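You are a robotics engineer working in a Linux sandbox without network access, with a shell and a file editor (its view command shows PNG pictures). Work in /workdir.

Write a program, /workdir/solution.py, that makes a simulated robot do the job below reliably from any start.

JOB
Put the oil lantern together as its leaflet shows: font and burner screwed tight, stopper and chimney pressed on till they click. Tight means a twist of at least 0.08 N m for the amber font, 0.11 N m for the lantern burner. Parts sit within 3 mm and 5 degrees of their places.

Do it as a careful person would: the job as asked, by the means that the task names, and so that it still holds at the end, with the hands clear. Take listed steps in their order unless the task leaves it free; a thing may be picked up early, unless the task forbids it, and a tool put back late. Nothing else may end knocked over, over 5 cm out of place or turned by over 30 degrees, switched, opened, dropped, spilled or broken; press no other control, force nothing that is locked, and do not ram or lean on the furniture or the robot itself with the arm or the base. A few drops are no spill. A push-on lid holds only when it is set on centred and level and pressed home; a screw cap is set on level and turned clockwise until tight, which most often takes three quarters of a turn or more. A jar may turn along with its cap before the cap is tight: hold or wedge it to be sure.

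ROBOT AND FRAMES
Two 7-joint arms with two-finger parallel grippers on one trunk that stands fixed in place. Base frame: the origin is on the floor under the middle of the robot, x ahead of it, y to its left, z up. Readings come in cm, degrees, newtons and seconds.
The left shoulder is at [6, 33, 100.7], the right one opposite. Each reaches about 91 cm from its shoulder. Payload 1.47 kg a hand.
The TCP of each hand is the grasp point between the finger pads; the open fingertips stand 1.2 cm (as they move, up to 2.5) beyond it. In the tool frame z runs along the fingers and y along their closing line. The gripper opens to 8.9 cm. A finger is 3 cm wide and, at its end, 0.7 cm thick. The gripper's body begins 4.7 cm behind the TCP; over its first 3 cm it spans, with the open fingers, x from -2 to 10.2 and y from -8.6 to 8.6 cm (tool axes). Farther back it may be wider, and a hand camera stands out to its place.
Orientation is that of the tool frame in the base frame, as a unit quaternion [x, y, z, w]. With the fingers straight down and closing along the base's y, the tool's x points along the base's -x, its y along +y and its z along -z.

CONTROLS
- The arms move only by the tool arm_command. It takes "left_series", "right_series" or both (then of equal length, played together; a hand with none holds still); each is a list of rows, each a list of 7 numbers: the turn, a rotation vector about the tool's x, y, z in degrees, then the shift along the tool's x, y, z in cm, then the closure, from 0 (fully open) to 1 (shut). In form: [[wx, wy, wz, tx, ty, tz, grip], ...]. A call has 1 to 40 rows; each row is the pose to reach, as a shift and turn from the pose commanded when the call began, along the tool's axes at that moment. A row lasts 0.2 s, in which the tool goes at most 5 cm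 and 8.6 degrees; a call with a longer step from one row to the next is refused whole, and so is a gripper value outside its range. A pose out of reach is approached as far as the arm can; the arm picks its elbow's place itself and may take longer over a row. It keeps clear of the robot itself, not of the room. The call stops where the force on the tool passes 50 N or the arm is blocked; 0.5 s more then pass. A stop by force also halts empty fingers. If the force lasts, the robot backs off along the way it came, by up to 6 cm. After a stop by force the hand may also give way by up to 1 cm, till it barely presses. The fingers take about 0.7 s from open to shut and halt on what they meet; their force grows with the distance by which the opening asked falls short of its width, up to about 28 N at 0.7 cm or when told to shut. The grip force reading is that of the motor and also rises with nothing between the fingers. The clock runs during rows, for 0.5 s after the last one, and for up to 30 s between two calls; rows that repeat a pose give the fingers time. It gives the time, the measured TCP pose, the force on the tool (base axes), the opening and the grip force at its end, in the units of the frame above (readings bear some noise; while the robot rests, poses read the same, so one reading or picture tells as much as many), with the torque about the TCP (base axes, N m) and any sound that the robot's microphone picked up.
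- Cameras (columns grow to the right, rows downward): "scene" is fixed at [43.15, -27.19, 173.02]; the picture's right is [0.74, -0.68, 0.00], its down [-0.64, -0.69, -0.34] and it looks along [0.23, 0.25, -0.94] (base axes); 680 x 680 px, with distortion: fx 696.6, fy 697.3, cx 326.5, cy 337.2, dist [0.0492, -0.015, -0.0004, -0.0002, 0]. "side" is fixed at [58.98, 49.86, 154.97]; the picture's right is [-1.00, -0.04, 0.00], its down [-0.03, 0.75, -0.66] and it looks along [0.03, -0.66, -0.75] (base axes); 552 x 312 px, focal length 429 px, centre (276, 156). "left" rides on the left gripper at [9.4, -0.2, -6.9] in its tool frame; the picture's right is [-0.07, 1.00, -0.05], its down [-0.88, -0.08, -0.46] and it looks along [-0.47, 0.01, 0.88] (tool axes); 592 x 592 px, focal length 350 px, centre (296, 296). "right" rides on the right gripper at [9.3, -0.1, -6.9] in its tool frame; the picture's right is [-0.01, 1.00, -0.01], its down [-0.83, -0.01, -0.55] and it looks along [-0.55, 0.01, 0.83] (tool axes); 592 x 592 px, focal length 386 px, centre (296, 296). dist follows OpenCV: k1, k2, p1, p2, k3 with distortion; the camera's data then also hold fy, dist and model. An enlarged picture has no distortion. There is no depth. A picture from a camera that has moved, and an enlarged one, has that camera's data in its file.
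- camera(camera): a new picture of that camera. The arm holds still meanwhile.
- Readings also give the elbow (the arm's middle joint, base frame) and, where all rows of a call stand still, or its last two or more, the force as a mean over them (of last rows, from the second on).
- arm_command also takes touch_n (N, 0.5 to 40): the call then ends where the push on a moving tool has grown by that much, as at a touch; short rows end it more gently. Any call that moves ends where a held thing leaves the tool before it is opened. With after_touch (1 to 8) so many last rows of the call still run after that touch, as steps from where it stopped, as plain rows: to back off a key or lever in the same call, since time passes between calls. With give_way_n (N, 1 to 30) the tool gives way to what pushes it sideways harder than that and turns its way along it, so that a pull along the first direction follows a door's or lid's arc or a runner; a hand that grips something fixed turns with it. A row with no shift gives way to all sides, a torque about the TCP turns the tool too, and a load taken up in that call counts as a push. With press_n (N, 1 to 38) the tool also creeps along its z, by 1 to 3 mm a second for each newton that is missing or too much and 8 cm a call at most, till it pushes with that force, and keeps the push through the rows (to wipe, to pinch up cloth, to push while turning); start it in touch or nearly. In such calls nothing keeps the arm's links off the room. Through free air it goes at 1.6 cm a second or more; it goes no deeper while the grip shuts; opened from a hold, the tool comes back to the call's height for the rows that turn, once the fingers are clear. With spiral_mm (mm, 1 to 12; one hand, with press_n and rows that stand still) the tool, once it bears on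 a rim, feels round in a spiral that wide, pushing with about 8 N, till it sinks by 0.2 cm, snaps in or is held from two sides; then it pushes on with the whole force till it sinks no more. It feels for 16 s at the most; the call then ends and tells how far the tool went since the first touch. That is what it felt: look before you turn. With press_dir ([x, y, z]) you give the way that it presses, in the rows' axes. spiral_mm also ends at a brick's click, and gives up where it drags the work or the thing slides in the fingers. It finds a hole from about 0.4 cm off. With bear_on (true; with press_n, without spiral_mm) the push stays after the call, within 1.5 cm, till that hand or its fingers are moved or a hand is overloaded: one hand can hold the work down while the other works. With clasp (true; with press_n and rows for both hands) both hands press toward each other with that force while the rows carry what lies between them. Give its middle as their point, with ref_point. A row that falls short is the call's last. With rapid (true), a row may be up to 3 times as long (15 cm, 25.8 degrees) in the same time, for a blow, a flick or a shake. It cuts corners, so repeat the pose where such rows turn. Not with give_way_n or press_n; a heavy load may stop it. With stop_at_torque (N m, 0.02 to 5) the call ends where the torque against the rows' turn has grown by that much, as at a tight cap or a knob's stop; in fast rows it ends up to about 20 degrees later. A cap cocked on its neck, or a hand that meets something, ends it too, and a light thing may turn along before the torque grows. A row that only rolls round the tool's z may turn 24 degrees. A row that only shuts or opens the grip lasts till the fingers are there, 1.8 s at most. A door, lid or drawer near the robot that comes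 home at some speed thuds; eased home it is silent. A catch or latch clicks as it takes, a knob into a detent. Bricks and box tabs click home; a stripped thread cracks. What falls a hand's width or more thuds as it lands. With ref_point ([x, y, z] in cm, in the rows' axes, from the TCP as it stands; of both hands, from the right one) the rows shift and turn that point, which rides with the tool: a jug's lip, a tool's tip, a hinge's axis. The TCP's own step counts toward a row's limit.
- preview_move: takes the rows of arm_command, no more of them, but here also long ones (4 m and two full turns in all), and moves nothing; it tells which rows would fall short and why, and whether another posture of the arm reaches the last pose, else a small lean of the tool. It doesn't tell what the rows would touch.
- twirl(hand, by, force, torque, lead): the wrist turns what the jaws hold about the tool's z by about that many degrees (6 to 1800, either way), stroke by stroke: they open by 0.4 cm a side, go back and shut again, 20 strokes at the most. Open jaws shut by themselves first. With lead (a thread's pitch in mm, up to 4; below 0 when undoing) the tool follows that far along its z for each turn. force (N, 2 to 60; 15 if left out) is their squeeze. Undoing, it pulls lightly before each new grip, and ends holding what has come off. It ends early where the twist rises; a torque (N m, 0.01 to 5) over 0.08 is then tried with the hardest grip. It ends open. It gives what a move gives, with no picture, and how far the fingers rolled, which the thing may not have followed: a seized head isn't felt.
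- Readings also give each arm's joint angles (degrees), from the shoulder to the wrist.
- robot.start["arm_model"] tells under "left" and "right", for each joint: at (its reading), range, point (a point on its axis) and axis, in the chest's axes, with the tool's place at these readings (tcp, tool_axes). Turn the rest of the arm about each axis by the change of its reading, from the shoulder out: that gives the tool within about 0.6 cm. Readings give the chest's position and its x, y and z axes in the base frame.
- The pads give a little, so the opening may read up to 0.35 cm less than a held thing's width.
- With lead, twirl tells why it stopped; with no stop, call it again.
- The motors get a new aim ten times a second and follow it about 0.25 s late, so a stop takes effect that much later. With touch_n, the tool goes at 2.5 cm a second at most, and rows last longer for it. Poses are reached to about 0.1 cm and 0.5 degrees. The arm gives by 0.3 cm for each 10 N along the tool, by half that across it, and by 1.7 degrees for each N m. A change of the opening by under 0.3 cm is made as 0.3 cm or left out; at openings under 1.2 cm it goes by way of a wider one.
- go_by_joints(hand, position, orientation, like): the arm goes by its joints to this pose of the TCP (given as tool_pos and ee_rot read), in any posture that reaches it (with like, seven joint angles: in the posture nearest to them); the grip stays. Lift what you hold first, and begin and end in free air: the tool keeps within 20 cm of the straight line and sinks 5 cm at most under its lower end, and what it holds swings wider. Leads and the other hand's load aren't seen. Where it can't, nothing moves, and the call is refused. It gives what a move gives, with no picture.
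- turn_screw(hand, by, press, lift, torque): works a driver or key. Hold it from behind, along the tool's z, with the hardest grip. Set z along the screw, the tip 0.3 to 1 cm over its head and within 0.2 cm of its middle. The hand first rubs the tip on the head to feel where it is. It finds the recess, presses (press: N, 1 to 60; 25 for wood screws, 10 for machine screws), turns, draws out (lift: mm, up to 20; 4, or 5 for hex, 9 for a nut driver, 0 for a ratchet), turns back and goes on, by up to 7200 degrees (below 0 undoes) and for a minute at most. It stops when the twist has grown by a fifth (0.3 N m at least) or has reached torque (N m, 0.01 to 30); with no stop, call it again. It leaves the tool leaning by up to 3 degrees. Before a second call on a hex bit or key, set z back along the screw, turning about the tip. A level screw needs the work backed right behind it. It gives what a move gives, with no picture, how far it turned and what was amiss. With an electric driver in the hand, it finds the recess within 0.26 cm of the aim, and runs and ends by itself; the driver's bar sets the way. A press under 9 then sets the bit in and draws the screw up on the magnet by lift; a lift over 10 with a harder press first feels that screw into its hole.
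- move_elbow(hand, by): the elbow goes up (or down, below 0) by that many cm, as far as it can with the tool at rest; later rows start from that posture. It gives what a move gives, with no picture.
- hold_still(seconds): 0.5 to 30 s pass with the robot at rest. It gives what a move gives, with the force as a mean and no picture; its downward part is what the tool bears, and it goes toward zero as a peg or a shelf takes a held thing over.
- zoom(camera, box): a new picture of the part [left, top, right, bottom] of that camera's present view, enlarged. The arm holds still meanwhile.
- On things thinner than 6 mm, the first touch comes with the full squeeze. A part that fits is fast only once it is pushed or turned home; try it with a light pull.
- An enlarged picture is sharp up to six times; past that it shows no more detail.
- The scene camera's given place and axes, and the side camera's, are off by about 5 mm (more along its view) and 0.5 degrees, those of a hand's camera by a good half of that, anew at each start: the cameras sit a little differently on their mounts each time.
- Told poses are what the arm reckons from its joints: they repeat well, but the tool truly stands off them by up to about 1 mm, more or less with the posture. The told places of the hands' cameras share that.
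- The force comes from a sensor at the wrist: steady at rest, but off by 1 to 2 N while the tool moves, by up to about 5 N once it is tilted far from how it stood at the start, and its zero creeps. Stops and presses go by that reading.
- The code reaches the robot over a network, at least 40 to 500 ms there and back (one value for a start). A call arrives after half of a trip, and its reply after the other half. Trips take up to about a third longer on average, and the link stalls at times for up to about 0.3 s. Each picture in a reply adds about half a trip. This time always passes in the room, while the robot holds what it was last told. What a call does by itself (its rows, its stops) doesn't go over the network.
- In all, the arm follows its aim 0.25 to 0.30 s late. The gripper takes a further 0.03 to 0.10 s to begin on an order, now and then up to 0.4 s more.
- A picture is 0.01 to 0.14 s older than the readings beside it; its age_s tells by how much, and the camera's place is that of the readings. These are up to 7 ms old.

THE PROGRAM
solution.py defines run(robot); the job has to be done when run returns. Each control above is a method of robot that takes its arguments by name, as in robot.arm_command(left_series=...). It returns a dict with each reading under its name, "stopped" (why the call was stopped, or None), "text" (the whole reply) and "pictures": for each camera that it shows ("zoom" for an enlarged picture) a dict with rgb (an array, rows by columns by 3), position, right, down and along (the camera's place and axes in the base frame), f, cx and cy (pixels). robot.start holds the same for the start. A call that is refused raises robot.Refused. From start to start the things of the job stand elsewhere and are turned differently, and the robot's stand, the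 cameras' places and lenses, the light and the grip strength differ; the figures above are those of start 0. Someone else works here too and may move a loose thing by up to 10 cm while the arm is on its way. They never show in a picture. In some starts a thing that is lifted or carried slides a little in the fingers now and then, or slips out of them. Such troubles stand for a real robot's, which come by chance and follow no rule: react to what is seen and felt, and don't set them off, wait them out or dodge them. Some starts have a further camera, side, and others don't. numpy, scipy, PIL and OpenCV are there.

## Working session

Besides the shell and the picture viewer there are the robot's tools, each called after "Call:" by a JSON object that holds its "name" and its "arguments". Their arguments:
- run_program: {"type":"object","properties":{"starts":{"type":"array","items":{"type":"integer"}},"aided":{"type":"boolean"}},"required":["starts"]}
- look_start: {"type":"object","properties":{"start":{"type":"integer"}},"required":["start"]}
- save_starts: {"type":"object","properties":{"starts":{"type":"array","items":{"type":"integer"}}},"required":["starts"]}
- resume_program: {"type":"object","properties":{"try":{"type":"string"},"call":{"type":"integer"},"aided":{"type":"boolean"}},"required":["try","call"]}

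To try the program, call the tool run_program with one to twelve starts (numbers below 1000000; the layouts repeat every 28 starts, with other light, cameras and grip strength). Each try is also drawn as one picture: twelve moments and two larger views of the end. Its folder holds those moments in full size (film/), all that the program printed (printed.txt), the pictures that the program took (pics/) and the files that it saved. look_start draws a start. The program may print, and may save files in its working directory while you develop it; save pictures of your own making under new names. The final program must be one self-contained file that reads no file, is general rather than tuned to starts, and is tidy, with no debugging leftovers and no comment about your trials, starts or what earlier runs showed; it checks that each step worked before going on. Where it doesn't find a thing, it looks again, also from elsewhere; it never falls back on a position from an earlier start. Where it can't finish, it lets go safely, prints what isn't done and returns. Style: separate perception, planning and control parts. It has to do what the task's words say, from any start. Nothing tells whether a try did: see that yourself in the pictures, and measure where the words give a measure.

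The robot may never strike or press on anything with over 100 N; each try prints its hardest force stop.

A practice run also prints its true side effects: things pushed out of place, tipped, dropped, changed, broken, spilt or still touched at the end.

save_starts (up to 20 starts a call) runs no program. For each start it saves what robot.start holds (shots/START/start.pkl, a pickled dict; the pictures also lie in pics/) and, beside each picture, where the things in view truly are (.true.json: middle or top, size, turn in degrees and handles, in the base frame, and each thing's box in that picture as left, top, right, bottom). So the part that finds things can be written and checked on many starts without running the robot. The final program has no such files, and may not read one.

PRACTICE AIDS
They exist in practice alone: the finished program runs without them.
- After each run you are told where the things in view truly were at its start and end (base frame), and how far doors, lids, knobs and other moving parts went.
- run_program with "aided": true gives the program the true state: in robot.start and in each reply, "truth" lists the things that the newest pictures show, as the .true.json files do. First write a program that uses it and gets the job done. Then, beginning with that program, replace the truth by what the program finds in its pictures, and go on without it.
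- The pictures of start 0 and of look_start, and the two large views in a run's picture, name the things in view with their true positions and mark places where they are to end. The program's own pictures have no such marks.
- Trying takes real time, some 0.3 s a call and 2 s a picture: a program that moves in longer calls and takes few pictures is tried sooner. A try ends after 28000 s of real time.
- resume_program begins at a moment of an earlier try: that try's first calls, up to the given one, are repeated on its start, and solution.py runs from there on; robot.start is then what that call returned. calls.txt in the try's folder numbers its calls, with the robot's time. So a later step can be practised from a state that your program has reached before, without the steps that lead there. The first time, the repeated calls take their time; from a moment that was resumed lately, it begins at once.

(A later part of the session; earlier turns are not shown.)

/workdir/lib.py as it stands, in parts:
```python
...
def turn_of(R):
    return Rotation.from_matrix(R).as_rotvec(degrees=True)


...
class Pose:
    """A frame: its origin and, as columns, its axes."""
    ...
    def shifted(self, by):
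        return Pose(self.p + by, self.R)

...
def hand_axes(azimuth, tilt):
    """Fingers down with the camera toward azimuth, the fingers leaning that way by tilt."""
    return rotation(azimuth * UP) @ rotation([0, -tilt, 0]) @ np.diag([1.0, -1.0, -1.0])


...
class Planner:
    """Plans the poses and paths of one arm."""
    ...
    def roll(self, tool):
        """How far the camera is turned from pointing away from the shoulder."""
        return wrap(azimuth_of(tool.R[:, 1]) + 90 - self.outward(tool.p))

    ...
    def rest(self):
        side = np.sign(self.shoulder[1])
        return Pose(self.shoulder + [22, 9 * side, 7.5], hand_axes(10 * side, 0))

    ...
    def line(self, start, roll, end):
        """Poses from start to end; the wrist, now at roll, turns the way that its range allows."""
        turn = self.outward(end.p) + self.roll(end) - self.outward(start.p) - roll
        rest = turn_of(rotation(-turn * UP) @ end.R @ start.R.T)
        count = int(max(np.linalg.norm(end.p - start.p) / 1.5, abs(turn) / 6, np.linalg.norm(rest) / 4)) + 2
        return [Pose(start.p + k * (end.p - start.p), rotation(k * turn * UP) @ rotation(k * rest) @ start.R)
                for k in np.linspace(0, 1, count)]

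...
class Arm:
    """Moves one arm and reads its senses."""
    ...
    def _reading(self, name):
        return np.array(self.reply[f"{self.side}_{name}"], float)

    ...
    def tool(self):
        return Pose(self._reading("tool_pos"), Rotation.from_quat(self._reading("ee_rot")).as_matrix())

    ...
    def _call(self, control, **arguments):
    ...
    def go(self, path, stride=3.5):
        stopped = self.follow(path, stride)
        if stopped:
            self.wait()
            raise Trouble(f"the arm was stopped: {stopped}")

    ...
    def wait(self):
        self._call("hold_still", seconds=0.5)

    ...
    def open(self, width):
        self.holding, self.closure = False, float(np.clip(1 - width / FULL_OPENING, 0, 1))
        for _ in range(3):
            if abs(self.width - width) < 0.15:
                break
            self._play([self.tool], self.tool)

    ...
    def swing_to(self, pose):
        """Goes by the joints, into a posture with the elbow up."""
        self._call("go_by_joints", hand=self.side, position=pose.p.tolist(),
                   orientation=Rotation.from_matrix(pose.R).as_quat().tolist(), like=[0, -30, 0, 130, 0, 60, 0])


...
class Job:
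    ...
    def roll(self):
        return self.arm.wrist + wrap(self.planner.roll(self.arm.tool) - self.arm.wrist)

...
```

```bash
cd /workdir && cat src/g_control.py src/h_job.py dev.py
```

```text
# ----------------------------------------------------------------------------------------
# Control
# ----------------------------------------------------------------------------------------

class Arm:
    """Moves one arm and reads its senses."""
    GIVE = np.array([0.015, 0.015, 0.03])

    def __init__(self, robot, side):
        self.robot, self.side = robot, side
        self.reply = robot.start
        model = robot.start["arm_model"][side]
        self.shoulder = np.array(robot.start["chest position"]) + model["point"][0]
        self.roll_sign = -np.sign(np.dot(model["axis"][-1], self.tool.axis))
        self.closure = 0.0
        self.holding = False
        self.clicks = 0
        self.zero = self.force

    def _reading(self, name):
        return np.array(self.reply[f"{self.side}_{name}"], float)

    @property
    def tool(self):
        return Pose(self._reading("tool_pos"), Rotation.from_quat(self._reading("ee_rot")).as_matrix())

    @property
    def width(self):
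        return float(self._reading("gripper_width"))

    @property
    def force(self):
        return self._reading("mean force" if f"{self.side}_mean force" in self.reply else "ft_force")

    @property
    def push(self):
        """The force on the tool since it was last tared."""
        return self.force - self.zero

    @property
    def twist(self):
        return float(self._reading("moment")[2])

    @property
    def wrist(self):
        return self.roll_sign * self._reading("joint angles")[-1]

    def _call(self, control, **arguments):
        try:
            self.reply = getattr(self.robot, control)(**arguments)
        except self.robot.Refused as refusal:
            raise Trouble(f"the robot refused a move: {refusal}") from refusal
        heard = str(self.reply.get("heard") or "")
        self.clicks += "snap" in heard or "click" in heard
        if self.holding and self.width < 0.4:
            self.holding = False
            raise Slipped("a part slipped out of the fingers")
        return self.reply["stopped"]

    def _play(self, poses, base, **options):
        rows = [[*turn_of(base.R.T @ pose.R), *base.into(pose.p), self.closure] for pose in poses]
        return self._call("arm_command", **{f"{self.side}_series": np.array(rows).tolist()}, **options)

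    def follow(self, path, stride=3.5, **options):
        """Goes through the poses at up to stride a row, and tells why it stopped early, if it did."""
        path = [self.tool, *path]
        legs = [(a, b.p - a.p, turn_of(b.R @ a.R.T)) for a, b in zip(path, path[1:])]
        marks = np.cumsum([0.0] + [max(np.linalg.norm(shift) / stride, np.linalg.norm(turn) / 7.5, 1e-6)
                                   for _, shift, turn in legs])
        steps = np.ones(int(np.ceil(marks[-1])))
        if not options and marks[-1] > 0.3:
            steps = np.r_[0.3, 0.6, steps, 0.6, 0.3]
        rows = []
        for at in np.interp(np.cumsum(steps) / steps.sum() * marks[-1], marks, range(len(marks))):
            leg = min(int(at), len(legs) - 1)
            start, shift, turn = legs[leg]
            rows.append(Pose(start.p + (at - leg) * shift, rotation((at - leg) * turn) @ start.R))
        rows = [path[0], *rows, path[-1], path[-1]]
        for first in range(1, len(rows), 40):
            stopped = self._play(rows[first:first + 40], rows[first - 1], **options)
            if stopped:
                return stopped
        return None

    def go(self, path, stride=3.5):
        stopped = self.follow(path, stride)
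        if stopped:
            self.wait()
            raise Trouble(f"the arm was stopped: {stopped}")

    def settle(self, pose, within=0.03):
        """Takes out what is left of the error after a move."""
        for _ in range(4):
            error = pose.inverse() @ self.tool
            if np.linalg.norm(error.p) < within and np.linalg.norm(turn_of(error.R)) < 6 * within:
                break
            self.go([pose])

    def shift(self, by, stride=1.5):
        self.go([self.tool.shifted(by)], stride)

    def wait(self):
        self._call("hold_still", seconds=0.5)

    def tare(self):
        self.zero = self.force

    def lower(self, distance, stride, touch=3.0):
        """Goes straight down, and tells whether it touched something."""
        stopped = self.follow([self.tool.shifted(-distance * UP)], stride, touch_n=touch)
        if stopped:
            self.wait()
        return bool(stopped)

    def press(self, force, travel):
        """Pushes down ever harder, yielding sideways, up to that force, that travel or a click."""
        clicks, bottom = self.clicks, self.tool.p[2] - travel
        for _ in range(4 + int(force / 2.5)):
            push = self.push
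            if self.clicks > clicks or self.tool.p[2] < bottom or (push[2] > force - 1 and flat(push) < 2):
                break
            self.shift(self.GIVE * [*push[:2], -np.clip(force - push[2], -5, 5)])

    def unload(self, force=0.0):
        """Backs off till the tool bears no more than that force."""
        for _ in range(5):
            push = self.push - force * UP
            if push[2] < 1.0 and flat(push) < 1.2:
                break
            self.shift(self.GIVE * [*push[:2], max(push[2], 0.0)])

    def _bearing_down(self, force):
        return dict(press_n=force, press_dir=(-UP @ self.tool.R).tolist())

    def feel_in(self):
        self._play([self.tool] * 3, self.tool, spiral_mm=4, **self._bearing_down(6))

    def turn(self, about, angle, step, force, **options):
        """Turns clockwise about an upright axis while bearing down; tells why it stopped early."""
        axis, count = -UP @ self.tool.R, int(np.ceil(angle / step))
        rows = [[*(axis * angle * k / count), 0, 0, 0, self.closure] for k in range(1, count + 1)]
        pivot = self.tool.into([*about[:2], self.tool.p[2]])
        return self._call("arm_command", **{f"{self.side}_series": np.array(rows).tolist()}, ref_point=pivot.tolist(),
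                          **self._bearing_down(force), **options)

    def twirl(self, angle, torque):
        self.holding = False
        stopped = self._call("twirl", hand=self.side, by=angle, force=15, torque=torque, lead=1.4)
        self.closure = 1 - self.width / FULL_OPENING
        return stopped

    def open(self, width):
        self.holding, self.closure = False, float(np.clip(1 - width / FULL_OPENING, 0, 1))
        for _ in range(3):
            if abs(self.width - width) < 0.15:
                break
            self._play([self.tool], self.tool)

    def shut(self):
        self.closure = 1.0
        self._play([self.tool] * 3, self.tool)
        self.holding = True

    def swing_to(self, pose):
        """Goes by the joints, into a posture with the elbow up."""
        self._call("go_by_joints", hand=self.side, position=pose.p.tolist(),
                   orientation=Rotation.from_matrix(pose.R).as_quat().tolist(), like=[0, -30, 0, 130, 0, 60, 0])


# ----------------------------------------------------------------------------------------
# The job
# ----------------------------------------------------------------------------------------

class Hand:
    """An arm with its camera and its planner."""

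    def __init__(self, robot, side):
        self.arm = Arm(robot, side)
        self.eye = Eye(robot, side, lambda: (self.arm.tool, self.arm.width))
        self.planner = Planner(self.arm.shoulder)
        self.calibrated = False


class Job:
    REACH_LOW, REACH_HIGH = (30, -75), (100, 75)

    def __init__(self, robot):
        self.hands = [Hand(robot, side) for side in ("left", "right")]
        self.scene = Eye(robot, "scene")
        self.arm = self.eye = self.planner = self.bench = None
        self.load = None
        self.done = []

    # Moving about

    def cloud(self):
        """Points on the hand and on what it carries."""
        cloud = hand_cloud(self.arm.width)
        return np.vstack([cloud, self.load]) if self.arm.holding else cloud

    def roll(self):
        return self.arm.wrist + wrap(self.planner.roll(self.arm.tool) - self.arm.wrist)

    def travel(self, pose, **limits):
        route = self.planner.route(self.bench, self.arm.tool, self.roll(), pose, self.cloud(), **limits)
        self.arm.go(route, 2.0 if self.arm.holding else 3.5)

    def hover(self, pose):
        pose = self.planner.above(self.bench, pose, self.cloud())
        self.travel(pose)
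        return pose

    def park(self):
        if flat(self.arm.tool.p - self.planner.rest().p) > 2:
            self.travel(self.planner.rest(), margin=3.0, floor=8.0)

    # Getting to know the table

    def prepare(self):
        for hand in self.hands:
            hand.arm.shift(max(0.0, hand.planner.rest().p[2] - hand.arm.tool.p[2]) * UP, 3.5)
            hand.arm.swing_to(hand.planner.rest())
        ring = self.scene.spot_ring(self.REACH_LOW, self.REACH_HIGH, range(62, 87, 3))
        hand = min(self.hands, key=lambda hand: flat(ring - hand.arm.shoulder))
        self.arm, self.eye, self.planner = hand.arm, hand.eye, hand.planner
        scale, ring = self.calibrate(ring)
        self.bench = Bench(scale, ring[2])
        self.bench.poses["ring"] = Pose(ring)
        self.park()
        self.scene.align(self.bench)
        self.survey()
        self.bench.note_layout()

    def calibrate(self, ring):
        """Looks at the ring from all round to learn how the hand's camera sits; returns scale and place."""
        shape = Shape(1.0, **KIT["ring"])
        for _ in range(4):
            self.arm.go(self.planner.line(self.arm.tool, self.roll(), self.planner.looking_at(ring, 30)))
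            ring = self.eye.spot_ring(ring - 18, ring + 18, ring[2] + np.arange(-8, 9))
            sightings = []
            try:
                for pose in self.planner.calibration_poses(ring, 21):
                    self.arm.go(self.planner.line(self.arm.tool, self.roll(), pose))
                    view, seen = self.eye.sight_ring(shape, ring, 2.2, 0.06)
                    sightings.append((view.told, view.pose.inverse() @ seen))
            except Lost:
                continue
            solution = solve_mount(sightings)
            if solution:
                self.eye.correction, scale, ring = solution
                return scale, ring
        raise Trouble("the hand's camera could not be calibrated")

    def survey(self):
        self.park()
        loose = [name for name in PARTS if name not in self.bench.lantern or self.bench.lantern == [name]]
        missing = self.scene.survey(self.bench, loose, self.REACH_LOW, self.REACH_HIGH)
        if missing:
            raise Lost("not found: " + ", ".join(missing))

    def note(self, name, pose):
        """Takes a new measure of a part; the rest of the lantern goes along with a part of it."""
        if name in self.bench.lantern or name == "filler":
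            self.bench.move_lantern(Pose((pose.p - self.bench.pose(name).p) * [1, 1, 0]))
        if name != "filler":
            self.bench.poses[name] = pose

    # Handling parts

    def reach_down(self, pose):
        """Brings the open fingers from above to a pose, without touching anything."""
        over = self.planner.above(self.bench, pose, self.cloud(), 0.5)
        over = Pose(over.p, pose.R)
        self.travel(over, margin=0.5)
        self.arm.settle(over, 0.06)
        if self.arm.lower(over.p[2] - pose.p[2], 0.45, touch=5.0):
            self.arm.go([over])
            raise Lost("the fingers met something on their way down")
        self.arm.settle(pose, 0.04)
        self.arm.tare()

    def take(self, name, plan):
        """Grips a part. plan() gives its transfer, which is returned with the part's pose in the hand."""
        part, bench = PARTS[name], self.bench
        self.arm.open(part.width * bench.scale + 2 * part.room)
        self.hover(plan().pick)
        self.note(name, self.eye.locate(bench, name, 1.0))
        transfer = plan()
        self.reach_down(transfer.pick)
        grip = self.arm.tool.inverse() @ bench.poses[name]
        self.arm.shut()
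        if abs(self.arm.width - part.width * bench.scale) > 0.4:
            raise Slipped(f"the fingers missed the {name}")
        return transfer, grip

    def let_go(self, name):
        self.arm.open(PARTS[name].width * self.bench.scale + 2 * PARTS[name].room)
        lift = self.planner.above(self.bench, self.arm.tool, self.cloud()).p[2] - self.arm.tool.p[2]
        self.arm.shift(lift * UP)

    def feasible(self, transfer, name):
        if np.isinf(transfer.cost):
            raise Trouble(f"there is no way to take the {name} and set it down")
        return transfer

    def move_lantern(self, goal, turns=range(0, 360, 10)):
        """Carries the lantern by its topmost screwed part, just over the table; goal is for that part."""
        bench = self.bench
        name = [name for name in ("foot", "font", "burner") if name in bench.lantern][-1]
        transfer, grip = self.take(name, lambda: self.feasible(self.planner.transfer(bench, name, goal, turns), name))
        start = self.arm.tool
        carried = {part: bench.poses.pop(part) for part in bench.lantern}
        self.load = np.vstack([start.into(pose.out(bench.shapes[part].skin())) for part, pose in carried.items()])
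        try:
            self.arm.shift(0.9 * UP, 0.5)
            end = set_upright(transfer.place, grip, goal.p)
            self.travel(end.shifted(0.6 * UP), margin=0.5, floor=0.5)
            self.arm.lower(1.5, 0.12)
            self.arm.press(1.0, 1.0)
        finally:
            motion = self.arm.tool @ start.inverse()
            place = motion.out(carried[name].p)
            turn = rotation(azimuth_of(motion.R[:, 0]) * UP)
            bench.poses.update({part: Pose(np.r_[place[:2], pose.p[2]], turn @ pose.R) for part, pose in carried.items()})
        self.let_go(name)

    def make_room(self, name):
        """Moves or turns the lantern so that the hand can fit this part."""
        bench, planner = self.bench, self.planner
        if name == "stopper":
            font = bench.poses["font"]
            if abs(wrap(azimuth_of(font.R[:, 0]) - planner.outward(font.p))) > 80:
                self.move_lantern(facing(font, planner.outward(font.p)), range(-40, 41, 10))
        elif name in ("font", "wick"):
            site = (planner.site(bench, 66, {"chimney": 3}) if name == "font" else
                    planner.site(bench, 61, {"wick": 7, "spreader": 7, "chimney": 5, "shade": 4}))
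            if flat(site - bench.poses["foot"].p) > 0:
                self.move_lantern(bench.poses[bench.lantern[-1]].shifted(site - bench.poses["foot"].p))

    def set_on(self, name):
        """Fetches a part and sets it on its seat."""
        part, bench, arm = PARTS[name], self.bench, self.arm
        shape = bench.shapes[name]
        transfer, grip = self.take(name, lambda: self.feasible(self.planner.fitting(bench, name), name))
        del bench.poses[name]
        self.load = grip.out(shape.skin())
        arm.shift(2.0 * UP, 0.6)
        for attempt in range(3):
            place = set_upright(transfer.place, grip, bench.seat(name))
            self.travel(self.planner.viewpoint(bench, part.host, place, self.cloud(),
                                               lambda tool: self.eye.camera((tool, arm.width)), (shape, grip)))
            grip = self.eye.held(bench, name, grip)
            self.load = grip.out(shape.skin())
            self.note(part.host, self.eye.locate(bench, part.host, 0.8, held=[(shape, arm.tool @ grip)]))
            if self.insert(name, set_upright(transfer.place, grip, bench.seat(name)), feel=attempt > 0):
                break
        else:
            raise Trouble(f"the {name} does not go into its seat")
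        if transfer.sweep:
            arm.turn(bench.seat(name), transfer.sweep, 5, 5)
        if part.clicks:
            arm.press(13, 0.25)
        arm.unload(2.0)
        bench.poses[name] = facing(Pose((arm.tool @ grip).p), azimuth_of((arm.tool @ grip).R[:, 0]))
        bench.lantern.append(name)
        self.let_go(name)

    def insert(self, name, home, feel):
        """Lowers the held part toward the tool pose home, and tells whether it went in."""
        part, arm = PARTS[name], self.arm
        entry, short = part.entry * self.bench.scale, part.short * self.bench.scale
        over = home.shifted((entry + 0.3) * UP)
        self.travel(over.shifted(0.4 * UP))
        arm.settle(over)
        arm.tare()
        arm.lower(entry + 0.3 - short + 0.15, 0.07)

        def is_in():
            return arm.tool.p[2] - home.p[2] - short < min(0.25, (entry - short) / 2)
        if not is_in():
            arm.press(5, entry)
        if not is_in() and feel:
            arm.feel_in()
        if not is_in() and arm.push[2] < 3:
            arm.lower(arm.tool.p[2] - home.p[2] - short + 0.1, 0.07)
        if is_in():
            return True
        arm.unload()
        return False

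    def screw(self, name):
        """Runs a part down its thread and tightens it, bearing down so that the foot stays put."""
        part, bench, arm = PARTS[name], self.bench, self.arm
        width = part.width * bench.scale
        for _ in range(8):
            self.note(name, self.eye.locate(bench, name, 1.0, lean=2.0, rise=0.3))
            self.reach_down(self.planner.straight_down(bench, name, bench.poses[name].out((part.tips[-1] + 0.1) * bench.scale * UP), width))
            height, twist = arm.tool.p[2], 0.0
            if arm.twirl(800, 0.08):
                arm.go([arm.tool.turned(rotation(-k * self.roll() * UP), arm.tool.p) for k in (0.5, 1.0)])
                arm.tare()
                slack = arm.twist
                arm.shut()
                arm.turn(arm.tool.p, 60, 1.5, 12, stop_at_torque=part.torque)
                twist = abs(arm.twist - slack)
                arm.wait()
                arm.unload()
            bench.poses[name] = bench.poses[name].shifted((arm.tool.p[2] - height) * UP)
            self.let_go(name)
            if twist > 0.8 * part.torque:
                return
        raise Trouble(f"the {name} does not get tight")

    def press_home(self, name):
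        """Presses on top of a part with the fingertips till it clicks."""
        bench, arm, shape = self.bench, self.arm, self.bench.shapes[name]
        width = 2.0 * bench.scale if name == "chimney" else 0.0
        pose = self.eye.locate(bench, name, 0.6, lean=3.0, rise=0.2)
        top = self.planner.straight_down(bench, name, pose.out(shape.height * UP), width, PARTS[name].across[0])
        arm.open(width)
        self.travel(top.shifted(0.6 * UP))
        arm.settle(top.shifted(0.4 * UP), 0.05)
        arm.tare()
        arm.lower(0.8, 0.08)
        arm.press(42, 0.6)
        arm.unload()
        arm.shift(1.0 * UP)
        self.let_go(name)

    def check(self, name):
        bench = self.bench
        if name == "font":
            self.travel(self.planner.looking_at(bench.poses[name].out(6 * UP), 12))
        pose = self.eye.locate(bench, name, 1.0, lean=3.0, rise=0.3)
        if PARTS[name].torque:
            self.note(name, facing(Pose(np.r_[pose.out(5 * UP)[:2], bench.seat(name)[2]]), azimuth_of(pose.R[:, 0])))
        if np.linalg.norm(pose.p - bench.seat(name)) > 0.3 or pose.lean > 4:
            raise Trouble(f"the {name} does not sit right")

    def fit(self, name):
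        self.make_room(name)
        clicks = self.arm.clicks
        self.set_on(name)
        if PARTS[name].torque:
            self.screw(name)
        if PARTS[name].clicks and self.arm.clicks == clicks:
            self.press_home(name)
            if self.arm.clicks == clicks:
                raise Trouble(f"the {name} does not click")
        self.check(name)
        self.done.append(name)

    def run(self):
        try:
            self.prepare()
            for name in list(PARTS)[1:]:
                self.fit(name)
        except Trouble as trouble:
            print("Not done:", trouble)
        self.park()


def run(robot):
    Job(robot).run()


# ---- development log (not part of the final program)
import pickle as _pk, traceback as _tb, time as _time, zlib as _z
_S = dict(n=0, fits=[], job=None, T={})
def _log(*a):
    with np.printoptions(precision=2, suppress=True, linewidth=200):
        open('log.txt', 'a').write(' '.join(('%.2f' % x) if isinstance(x, (float, np.floating)) else str(x) for x in a) + '\n')
class _Robot:
    def __init__(s, r): s.r = r; s.start = r.start; s.Refused = r.Refused
    def __getattr__(s, k):
        def f(**a):
            _S['n'] += 1
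            d = getattr(s.r, k)(**a)
            for t in d.get('truth') or []:
                o = _S['T'].get(t['name']); _S['T'][t['name']] = t
                if o is None or np.abs(np.subtract(o['centre'], t['centre'])).max() > .15 or abs(o['tilt'] - t['tilt']) > 1:
                    if 'peg l' not in t['name']: _log('      TRUE', t['name'], t['centre'], 'tilt', t['tilt'], 'z', t['foot_top_z'])
            return d
        return f
_oc = Arm._call
def _call(s, c, **a):
    try: return _oc(s, c, **a)
    finally:
        r = s.reply; rows = a.get(s.side + '_series')
        ex = [l for l in r['text'].split('\n') if not l.startswith(('left_', 'right_', 'chest', 't:', 'right joints', 'left joints'))]
        who = [f.name for f in _tb.extract_stack()[:-1] if f.name not in ('w', '_play', 'follow', 'go', 'run', '_run', 'fit', '<module>')][-2:]
        _log('    #%d' % _S['n'], r['t'], '/'.join(who), len(rows) if rows else '', s.tool.p, 'F', s.push.round(1), 'M', s.twist, 'w', s.width, 'j7 %d' % s.wrist, ' '.join(ex)[:200])
Arm._call = _call
def _wrap(cls, k, show=None):
    o = getattr(cls, k)
    def w(s, *a, **kw):
        if cls is Job: _S['job'] = s; _log('>', k, *[x for x in a if isinstance(x, str)], *[x.p for x in a if isinstance(x, Pose)])
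        try: r = o(s, *a, **kw)
        except Trouble as e:
            if not hasattr(e, 'logged'): e.logged = 1; _log('!!', k, type(e).__name__, e)
            raise
        if show: show(s, r, *a)
        return r
    setattr(cls, k, w)
for _k in 'prepare survey take move_lantern set_on screw press_home check fit reach_down recover put_back stand_up use search'.split():
    if hasattr(Job, _k): _wrap(Job, _k)
_wrap(Job, 'insert', lambda s, r, n, home, *a: _log('  INSERT', n, r, 'left', s.arm.tool.p - home.p - PARTS[n].short * s.bench.scale * UP, 'F', s.arm.push))
_wrap(Job, 'calibrate', lambda s, r, *a: _log('  CAL', s.arm.side, '%.4f' % r[0], r[1], s.eye.correction.p, turn_of(s.eye.correction.R)))
_wrap(Planner, 'transfer', lambda s, r, b, n, *a: _log('  plan', n, 'cost', r.cost, 'tilt %d' % round(180 - r.pick.lean), 'roll %d %d' % (s.roll(r.pick), s.roll(r.place)), 'slack', s.slack(r.pick), s.slack(r.place), 'sweep', r.sweep))
_wrap(Eye, 'held', lambda s, r, b, n, g: _log('  HELD', n, r.p - g.p, turn_of(r.R @ g.R.T)))
_of = fit_pose
def fit_pose(view, shape, guesses, span, rise=0.07, lean=0.01, others=(), **kw):
    pose, share = _of(view, shape, guesses, span, rise, lean, others, **kw)
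    nm = lambda sh: min(KIT, key=lambda n: abs(np.log(np.max(KIT[n]['section'], 0) / [sh.radius, sh.height])).sum() + abs(len(KIT[n]['section']) - len(sh.section)))
    g = guesses[len(guesses) // 2]
    _log('  fit[%d]' % len(_S['fits']), _tb.extract_stack()[-2].name, nm(shape), 'share', share, pose.p, 'd', pose.p - g.p, 'lean', pose.lean)
    P = lambda p: (p.p, p.R)
    _S['fits'].append(dict(crc=_z.crc32(view.rgb.tobytes()), cam=P(view.pose), f=view.f, c=view.centre, hand=view.hand and (P(view.hand[0]), view.hand[1]), name=nm(shape), scale=shape.radius / np.max(KIT[nm(shape)]['section'], 0)[0], by=_tb.extract_stack()[-2].name,
        guesses=[P(g) for g in guesses], span=span, rise=rise, lean=lean, others=[(nm(s), P(p)) for s, p in others], pose=P(pose), share=share))
    return pose, share
_os = solve_mount
def solve_mount(x):
    r = _os(x)
    if r: _log('  residuals', np.array([(t @ r[0] @ Pose(s.p * r[1], s.R)).p - r[2] for t, s in x]).ravel())
    else: _log('!! solve_mount disagrees')
    return r
_run = run
def run(robot):
    t = _time.process_time()
    try: _run(_Robot(robot))
    except Exception: _log('!! CRASH', _tb.format_exc())
    _log('END done', _S['job'] and _S['job'].done, 'cpu', _time.process_time() - t)
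    _pk.dump(_S['fits'], open('fits.pkl', 'wb'))
```

```bash
cd /workdir && ls runs && cat xlib.py && cat fv.py lg mz
```

```text
003_start19
004_start19
005_start19
006_start19
007_start19
008_start19
009_start19
010_start19
011_start19
012_start19
013_start0
013_start11
013_start2
013_start5
016_start0
016_start19
import numpy as np, pickle
from scipy.spatial.transform import Rotation as Ro
def orient(az,tilt):
    """tool x (camera side) towards azimuth az; fingers lean by tilt towards az"""
    a,t=np.radians(az),np.radians(tilt)
    h=np.array([np.cos(a),np.sin(a),0]);u=np.array([0,0,1.])
    z=np.sin(t)*h-np.cos(t)*u; x=np.cos(t)*h+np.sin(t)*u
    return np.column_stack([x,np.cross(z,x),z])
class Arm:
    def __init__(s,robot,name,W):
        s.r,s.n,s.W=robot,name,W
        s.g=0. if robot.start[name+'_gripper_width']>8.7 else (1. if robot.start[name+'_grasp_force']>10 else 1-robot.start[name+'_gripper_width']/8.87)
    def pose(s):
        d=s.W['last']; return np.array(d[s.n+'_tool_pos']),Ro.from_quat(d[s.n+'_ee_rot']).as_matrix()
    def upd(s,d,tag=''):
        s.W['last']={**s.W['last'],**d}
        for t in d.get('truth') or []: s.W['T'][t['name']]=t
        n=s.n
        extra=[l for l in d['text'].split('\n') if not l.startswith(('left_','right_','chest','t:','right joints','left joints'))]
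        if tag is not None: print(tag,d.get('t'),d.get(n+'_tool_pos'),'F',d.get(n+'_ft_force'),'M',d.get(n+'_moment'),'w',d.get(n+'_gripper_width'),d.get(n+'_grasp_force'),'j7',d.get(n+'_joint angles',[0])[-1],'|',' '.join(extra)[:400])
        return d
    def cmd(s,rows,tag='',**k):
        s.g=rows[-1][6]
        return s.upd(s.r.arm_command(**{s.n+'_series':[[float(x) for x in r] for r in rows]},**k),tag)
    def go(s,p=None,R=None,g=None,step=4.,ang=8.,tag=None,**k):
        p0,R0=s.pose(); p=p0 if p is None else np.array(p,float); R=R0 if R is None else R
        g=s.g if g is None else g
        w=np.degrees(Ro.from_matrix(R0.T@R).as_rotvec()); t=R0.T@(p-p0)
        n=int(max(1,np.ceil(np.linalg.norm(w)/ang),np.ceil(np.linalg.norm(t)/step)))
        return s.cmd([[*(w*i/n),*(t*i/n),g] for i in list(range(1,n+1))+([] if k else [n,n])],tag,**k)
    def rel(s,d,**k): return s.go(s.pose()[0]+d,**k)
    def joints(s,p,R,tag=None,**k):
        return s.upd(s.r.go_by_joints(hand=s.n,position=[float(x) for x in p],orientation=Ro.from_matrix(R).as_quat().tolist(),**k),tag)
    def grip(s,g,tag='grip'): return s.cmd([[0,0,0,0,0,0,g]],tag)
    def width(s,w,tag=None): return s.grip(1-w/8.87,tag)
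    def mount(s):
        if s.n+'m' not in s.W:
            d=s.r.camera(camera=s.n); c=d['pictures'][s.n]; p,R=s.pose()
            s.W[s.n+'m']=(R.T@(c['position']-p),R.T@np.column_stack([c['right'],c['down'],c['along']]),c['f'])
        return s.W[s.n+'m']
    def zoom(s,P,rad):
        cp,cR,f=s.mount(); p,R=s.pose()
        q=(R@cR).T@(np.array(P)-p-R@cp); u,v=296+f*q[:2]/q[2]; h=min(295,max(49.4,f*rad/q[2]))
        u=np.clip(u,h,592-h); v=np.clip(v,h,592-h)
        d=s.r.zoom(camera=s.n,box=[int(u-h),int(v-h),int(u-h)+int(2*h),int(v-h)+int(2*h)])
        for t in d.get('truth') or []: s.W['T'][t['name']]=t
        return d
def setup(robot):
    W={'last':dict(robot.start),'T':{t['name']:t for t in robot.start.get('truth') or []}}
    return W,Arm(robot,'left',W),Arm(robot,'right',W)
def fixzoom(robot,W,cam,P,rad):
    if cam not in W: W[cam]=robot.camera(camera=cam)['pictures'][cam]
    c=W[cam]; q=np.array([c['right'],c['down'],c['along']])@(np.array(P)-c['position'])
    u,v=np.array([c['cx'],c['cy']])+c['f']*q[:2]/q[2]; h=c['f']*rad/q[2]; H,Wd=c['rgb'].shape[:2]
    u=np.clip(u,h,Wd-h); v=np.clip(v,h,H-h)
    d=robot.zoom(camera=cam,box=[int(u-h),int(v-h),int(u+h),int(v+h)])
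    for t in d.get('truth') or []: W['T'][t['name']]=t
    return d
def tip(w): return 1.2+np.sqrt(5.5**2-(w/2-.889)**2)-4.204
def graspat(xy,zlow,w,az,tilt):
    """TCP such that the pad's lowest corner is at zlow and the axis xy runs over the pad"""
    R=orient(az,tilt); t=np.radians(tilt); off=-min(0.8,abs(tilt)/25*.8)*np.sign(tilt)
    q=np.array([off,0,tip(w)]); zq=zlow+(1.35-abs(off))*abs(np.sin(t))
    return np.array([xy[0],xy[1],zq])-R@q,R
def azim(n,xy): return np.degrees(np.arctan2(xy[1]-(33 if n=='left' else -33),xy[0]-6))
def show(W,*ns):
    for n in ns:
        t=W['T'][n]; print('   ',n,t['centre'],t['yaw'],t['tilt'],t['foot_top_z'],{k:v for k,v in t.items() if k not in('name','centre','yaw','tilt','foot_top_z','size','box')})

def print(*a):
    open('log.txt','a').write(' '.join(str(x) for x in a)+'\n')
def press(A,n,rows=4,tag='press',**k):
    p,Q=A.pose(); return A.cmd([[0,0,0,0,0,0,A.g]]*rows,tag,press_n=n,press_dir=(Q.T@[0,0,-1]).tolist(),**k)
def turn(A,xy,deg,n,rate=5,tag='turn',**k):
    p,Q=A.pose(); d=Q.T@[0,0,-1]; m=int(np.ceil(abs(deg)/rate)); ref=Q.T@np.array([xy[0]-p[0],xy[1]-p[1],0])
    if n: k.update(press_n=n,press_dir=d.tolist())
    return A.cmd([[*(d*deg*i/m),0,0,0,A.g] for i in range(1,m+1)],tag,ref_point=ref.tolist(),**k)
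def peek(robot,W,cam,*ns):
    for t in robot.camera(camera=cam).get('truth') or []: W['T'][t['name']]=t
    show(W,*ns)
"""fv.py run:idx ... -> draws the logged fits; importable: loadfit(run,idx)"""
import sys,glob,pickle,zlib,functools
from lib import *
from ds import sheet
@functools.lru_cache(None)
def fits(run): return pickle.load(open(glob.glob(f'runs/{run}')[0]+'/fits.pkl','rb'))
@functools.lru_cache(None)
def crcs(run): return {zlib.crc32(cv2.imread(f)[:,:,::-1].tobytes()):f for f in glob.glob(f'runs/{run}/pics/*.png')}
@functools.lru_cache(None)
def shp(n,k): return Shape(k,**KIT[n])
def loadfit(run,i):
    f=dict(fits(run)[i]); R=f['cam'][1]
    pic=dict(rgb=cv2.imread(crcs(run)[f['crc']])[:,:,::-1].copy(),position=f['cam'][0],right=R[:,0],down=R[:,1],along=R[:,2],f=f['f'],cx=f['c'][0]+.5,cy=f['c'][1]+.5)
    f['view']=View(pic,Pose(np.zeros(3)),f['hand'] and (Pose(*f['hand'][0]),f['hand'][1])); k=round(f['scale'],4)
    f['shape']=shp(f['name'],k); f['guesses']=[Pose(*g) for g in f['guesses']]; f['others']=[(shp(n,k),Pose(*p)) for n,p in f['others']]; f['pose']=Pose(*f['pose']); return f
def draw(f,pose=None,text=''):
    v=f['view']; im=v.rgb[:,:,::-1].copy(); pose=pose or f['pose']
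    for u in v.project(pose.out(v.visible_edges(f['shape'],pose,f['others'])[0])): cv2.circle(im,tuple(int(x) for x in np.round(u*16)),22,(255,0,255),-1,cv2.LINE_AA,4)
    cv2.putText(im,text or '%s %s %.2f'%(f['by'],f['name'],f['share']),(5,28),0,.9,(0,255,0),2); return im
if __name__=='__main__':
    ims=[]
    for a in sys.argv[3:]:
        r,I=a.split(':'); r=r.replace('_','_start')
        ims+=[draw(loadfit(r,int(i))) for i in I.split(',')]
    sheet(ims,int(sys.argv[1]),int(sys.argv[2]))
#!/bin/bash
D=$(ls -d /workdir/runs/* | tail -1); echo $D; tail -1 $D/calls.txt; cat $D/log.txt
#!/bin/bash
# mz cols size first count [run]
D=${5:-$(ls -d /workdir/runs/* | tail -1)}; Z=($(ls $D/pics/*zoom.png)); python3 /workdir/mont.py /workdir/v/a.png $1 $2 ${Z[@]:$3:$4}; echo ${#Z[@]} zooms
```

View /workdir/start0/pics/000_scene.png

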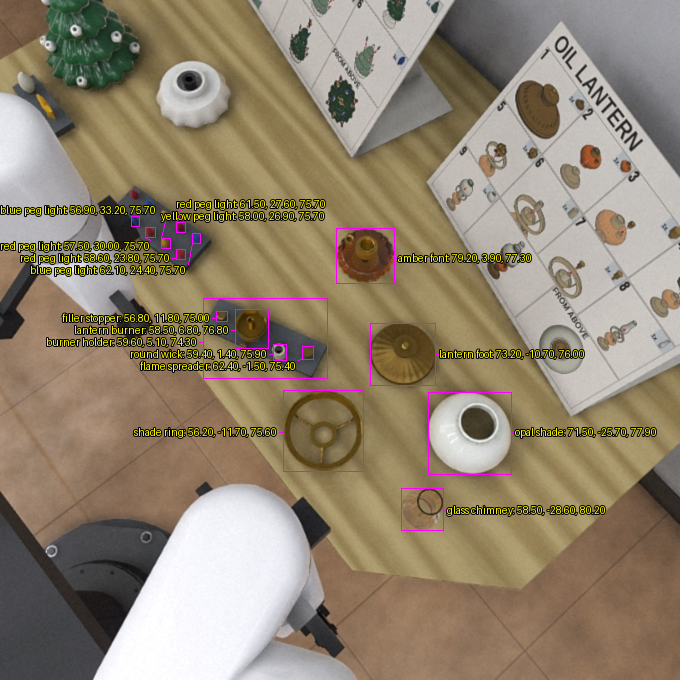

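```bash
cd /workdir && cat > e2.py <<'EOF'

def L(*a):
    with np.printoptions(precision=3, suppress=True, linewidth=200):
        open('log.txt','a').write(' '.join(str(x) for x in a)+'\n')
def run(robot):
    A=Arm(robot,'right'); P=Planner(A.shoulder)
    A.swing_to(P.rest())
    tgt=Pose(np.array([62.,-15,100]),hand_axes(20,10))
    A.go(P.line(A.tool,P.roll(A.tool),tgt))
    def rep(tag,ref):
        L(tag,A.reply['t'],(A.tool.p-ref.p)*10,turn_of(A.tool.R@ref.R.T),A._reading('joint angles'))
    rep('go',tgt)
    for i in range(5): A.wait(); rep(' w',tgt)
    cmd=A.tool
    for d in ([0,0,0],[0,0,0],[.03,0,0],[.03,0,0],[.03,0,0],[-.03,0,0],[-.03,0,0],[0,.05,0],[0,-.05,0],[0,0,-.05],[0,0,-.05],[0,0,.05],[.1,0,0],[-.1,0,0],[0,0,-.3],[0,0,-.3],[.05,0,-.3],[-.05,0,-.3],[0,.05,-.3],[0,-.05,-.3],[0,0,2],[0,0,-2],[3,0,0],[-3,0,0]):
        d=np.array(d,float); t=cmd.R.T@d; before=A.tool
        A._call('arm_command',right_series=[[0,0,0,*map(float,t*k),0] for k in (.33,.66,1,1)])
        cmd=cmd.shifted(d); rep('move %s'%(d*10),cmd)
        for i in range(2): A.wait(); rep('    w',cmd)
    for az,tl in ((130,30),(-90,0),(20,10)):
        tgt=Pose(np.array([55.,-15,100]),hand_axes(az,tl))
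        A.go(P.line(A.tool,P.roll(A.tool),tgt))
        rep('go',tgt)
        for i in range(5): A.wait(); rep(' w',tgt)
EOF
cat lib.py e2.py > solution.py
```

```text
(no output)
```

Call:
{"name": "run_program", "arguments": {"starts": [0], "aided": true}}

```text
start 0: the program ran to its end; ended at 134 s after 97 calls; force stops 0; side effects: none; picture: runs/017_start0/film.png
truly, at the start (base frame, cm): lantern foot middle [73.2, -10.7, 76.0], turned -137.0 degrees; shade ring middle [56.2, -11.7, 75.6], turned -106.0 degrees; round wick middle [59.4, 1.4, 75.9], turned -154.0 degrees; flame spreader middle [62.4, -1.5, 75.4], turned 145.0 degrees; opal shade middle [71.5, -25.7, 77.9], turned -116.0 degrees; amber font middle [79.2, 3.9, 77.3], turned 104.0 degrees; filler stopper middle [56.8, 11.8, 75.0], turned -60.0 degrees; lantern burner middle [58.5, 6.8, 76.8], turned -67.0 degrees; glass chimney middle [58.5, -28.6, 80.2], turned -174.0 degrees; burner holder middle [59.6, 5.1, 74.3], turned -67.0 degrees; red peg light middle [58.6, 23.8, 75.7], turned -169.0 degrees; yellow peg light middle [58.0, 26.9, 75.7], turned -169.0 degrees; blue peg light middle [62.1, 24.4, 75.7], turned -169.0 degrees; red peg light middle [57.5, 30.0, 75.7], turned -169.0 degrees; red peg light middle [61.5, 27.6, 75.7], turned -169.0 degrees; blue peg light middle [56.9, 33.2, 75.7], turned -169.0 degrees
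truly, at the end (base frame, cm): lantern foot middle [73.2, -10.7, 76.0], turned -137.0 degrees; shade ring middle [56.2, -11.7, 75.6], turned -106.0 degrees; round wick middle [59.4, 1.4, 75.9], turned -154.0 degrees; flame spreader middle [62.4, -1.5, 75.4], turned 145.0 degrees; opal shade middle [71.5, -25.7, 77.9], turned -116.0 degrees; amber font middle [79.2, 3.9, 77.3], turned 104.0 degrees; filler stopper middle [56.8, 11.8, 75.0], turned -60.0 degrees; lantern burner middle [58.5, 6.8, 76.8], turned -67.0 degrees; glass chimney middle [58.5, -28.6, 80.2], turned -174.0 degrees; burner holder middle [59.6, 5.1, 74.3], turned -67.0 degrees; red peg light middle [58.6, 23.8, 75.7], turned -169.0 degrees; yellow peg light middle [58.0, 26.9, 75.7], turned -169.0 degrees; blue peg light middle [62.1, 24.4, 75.7], turned -169.0 degrees; red peg light middle [57.5, 30.0, 75.7], turned -169.0 degrees; red peg light middle [61.5, 27.6, 75.7], turned -169.0 degrees; blue peg light middle [56.9, 33.2, 75.7], turned -169.0 degrees
```

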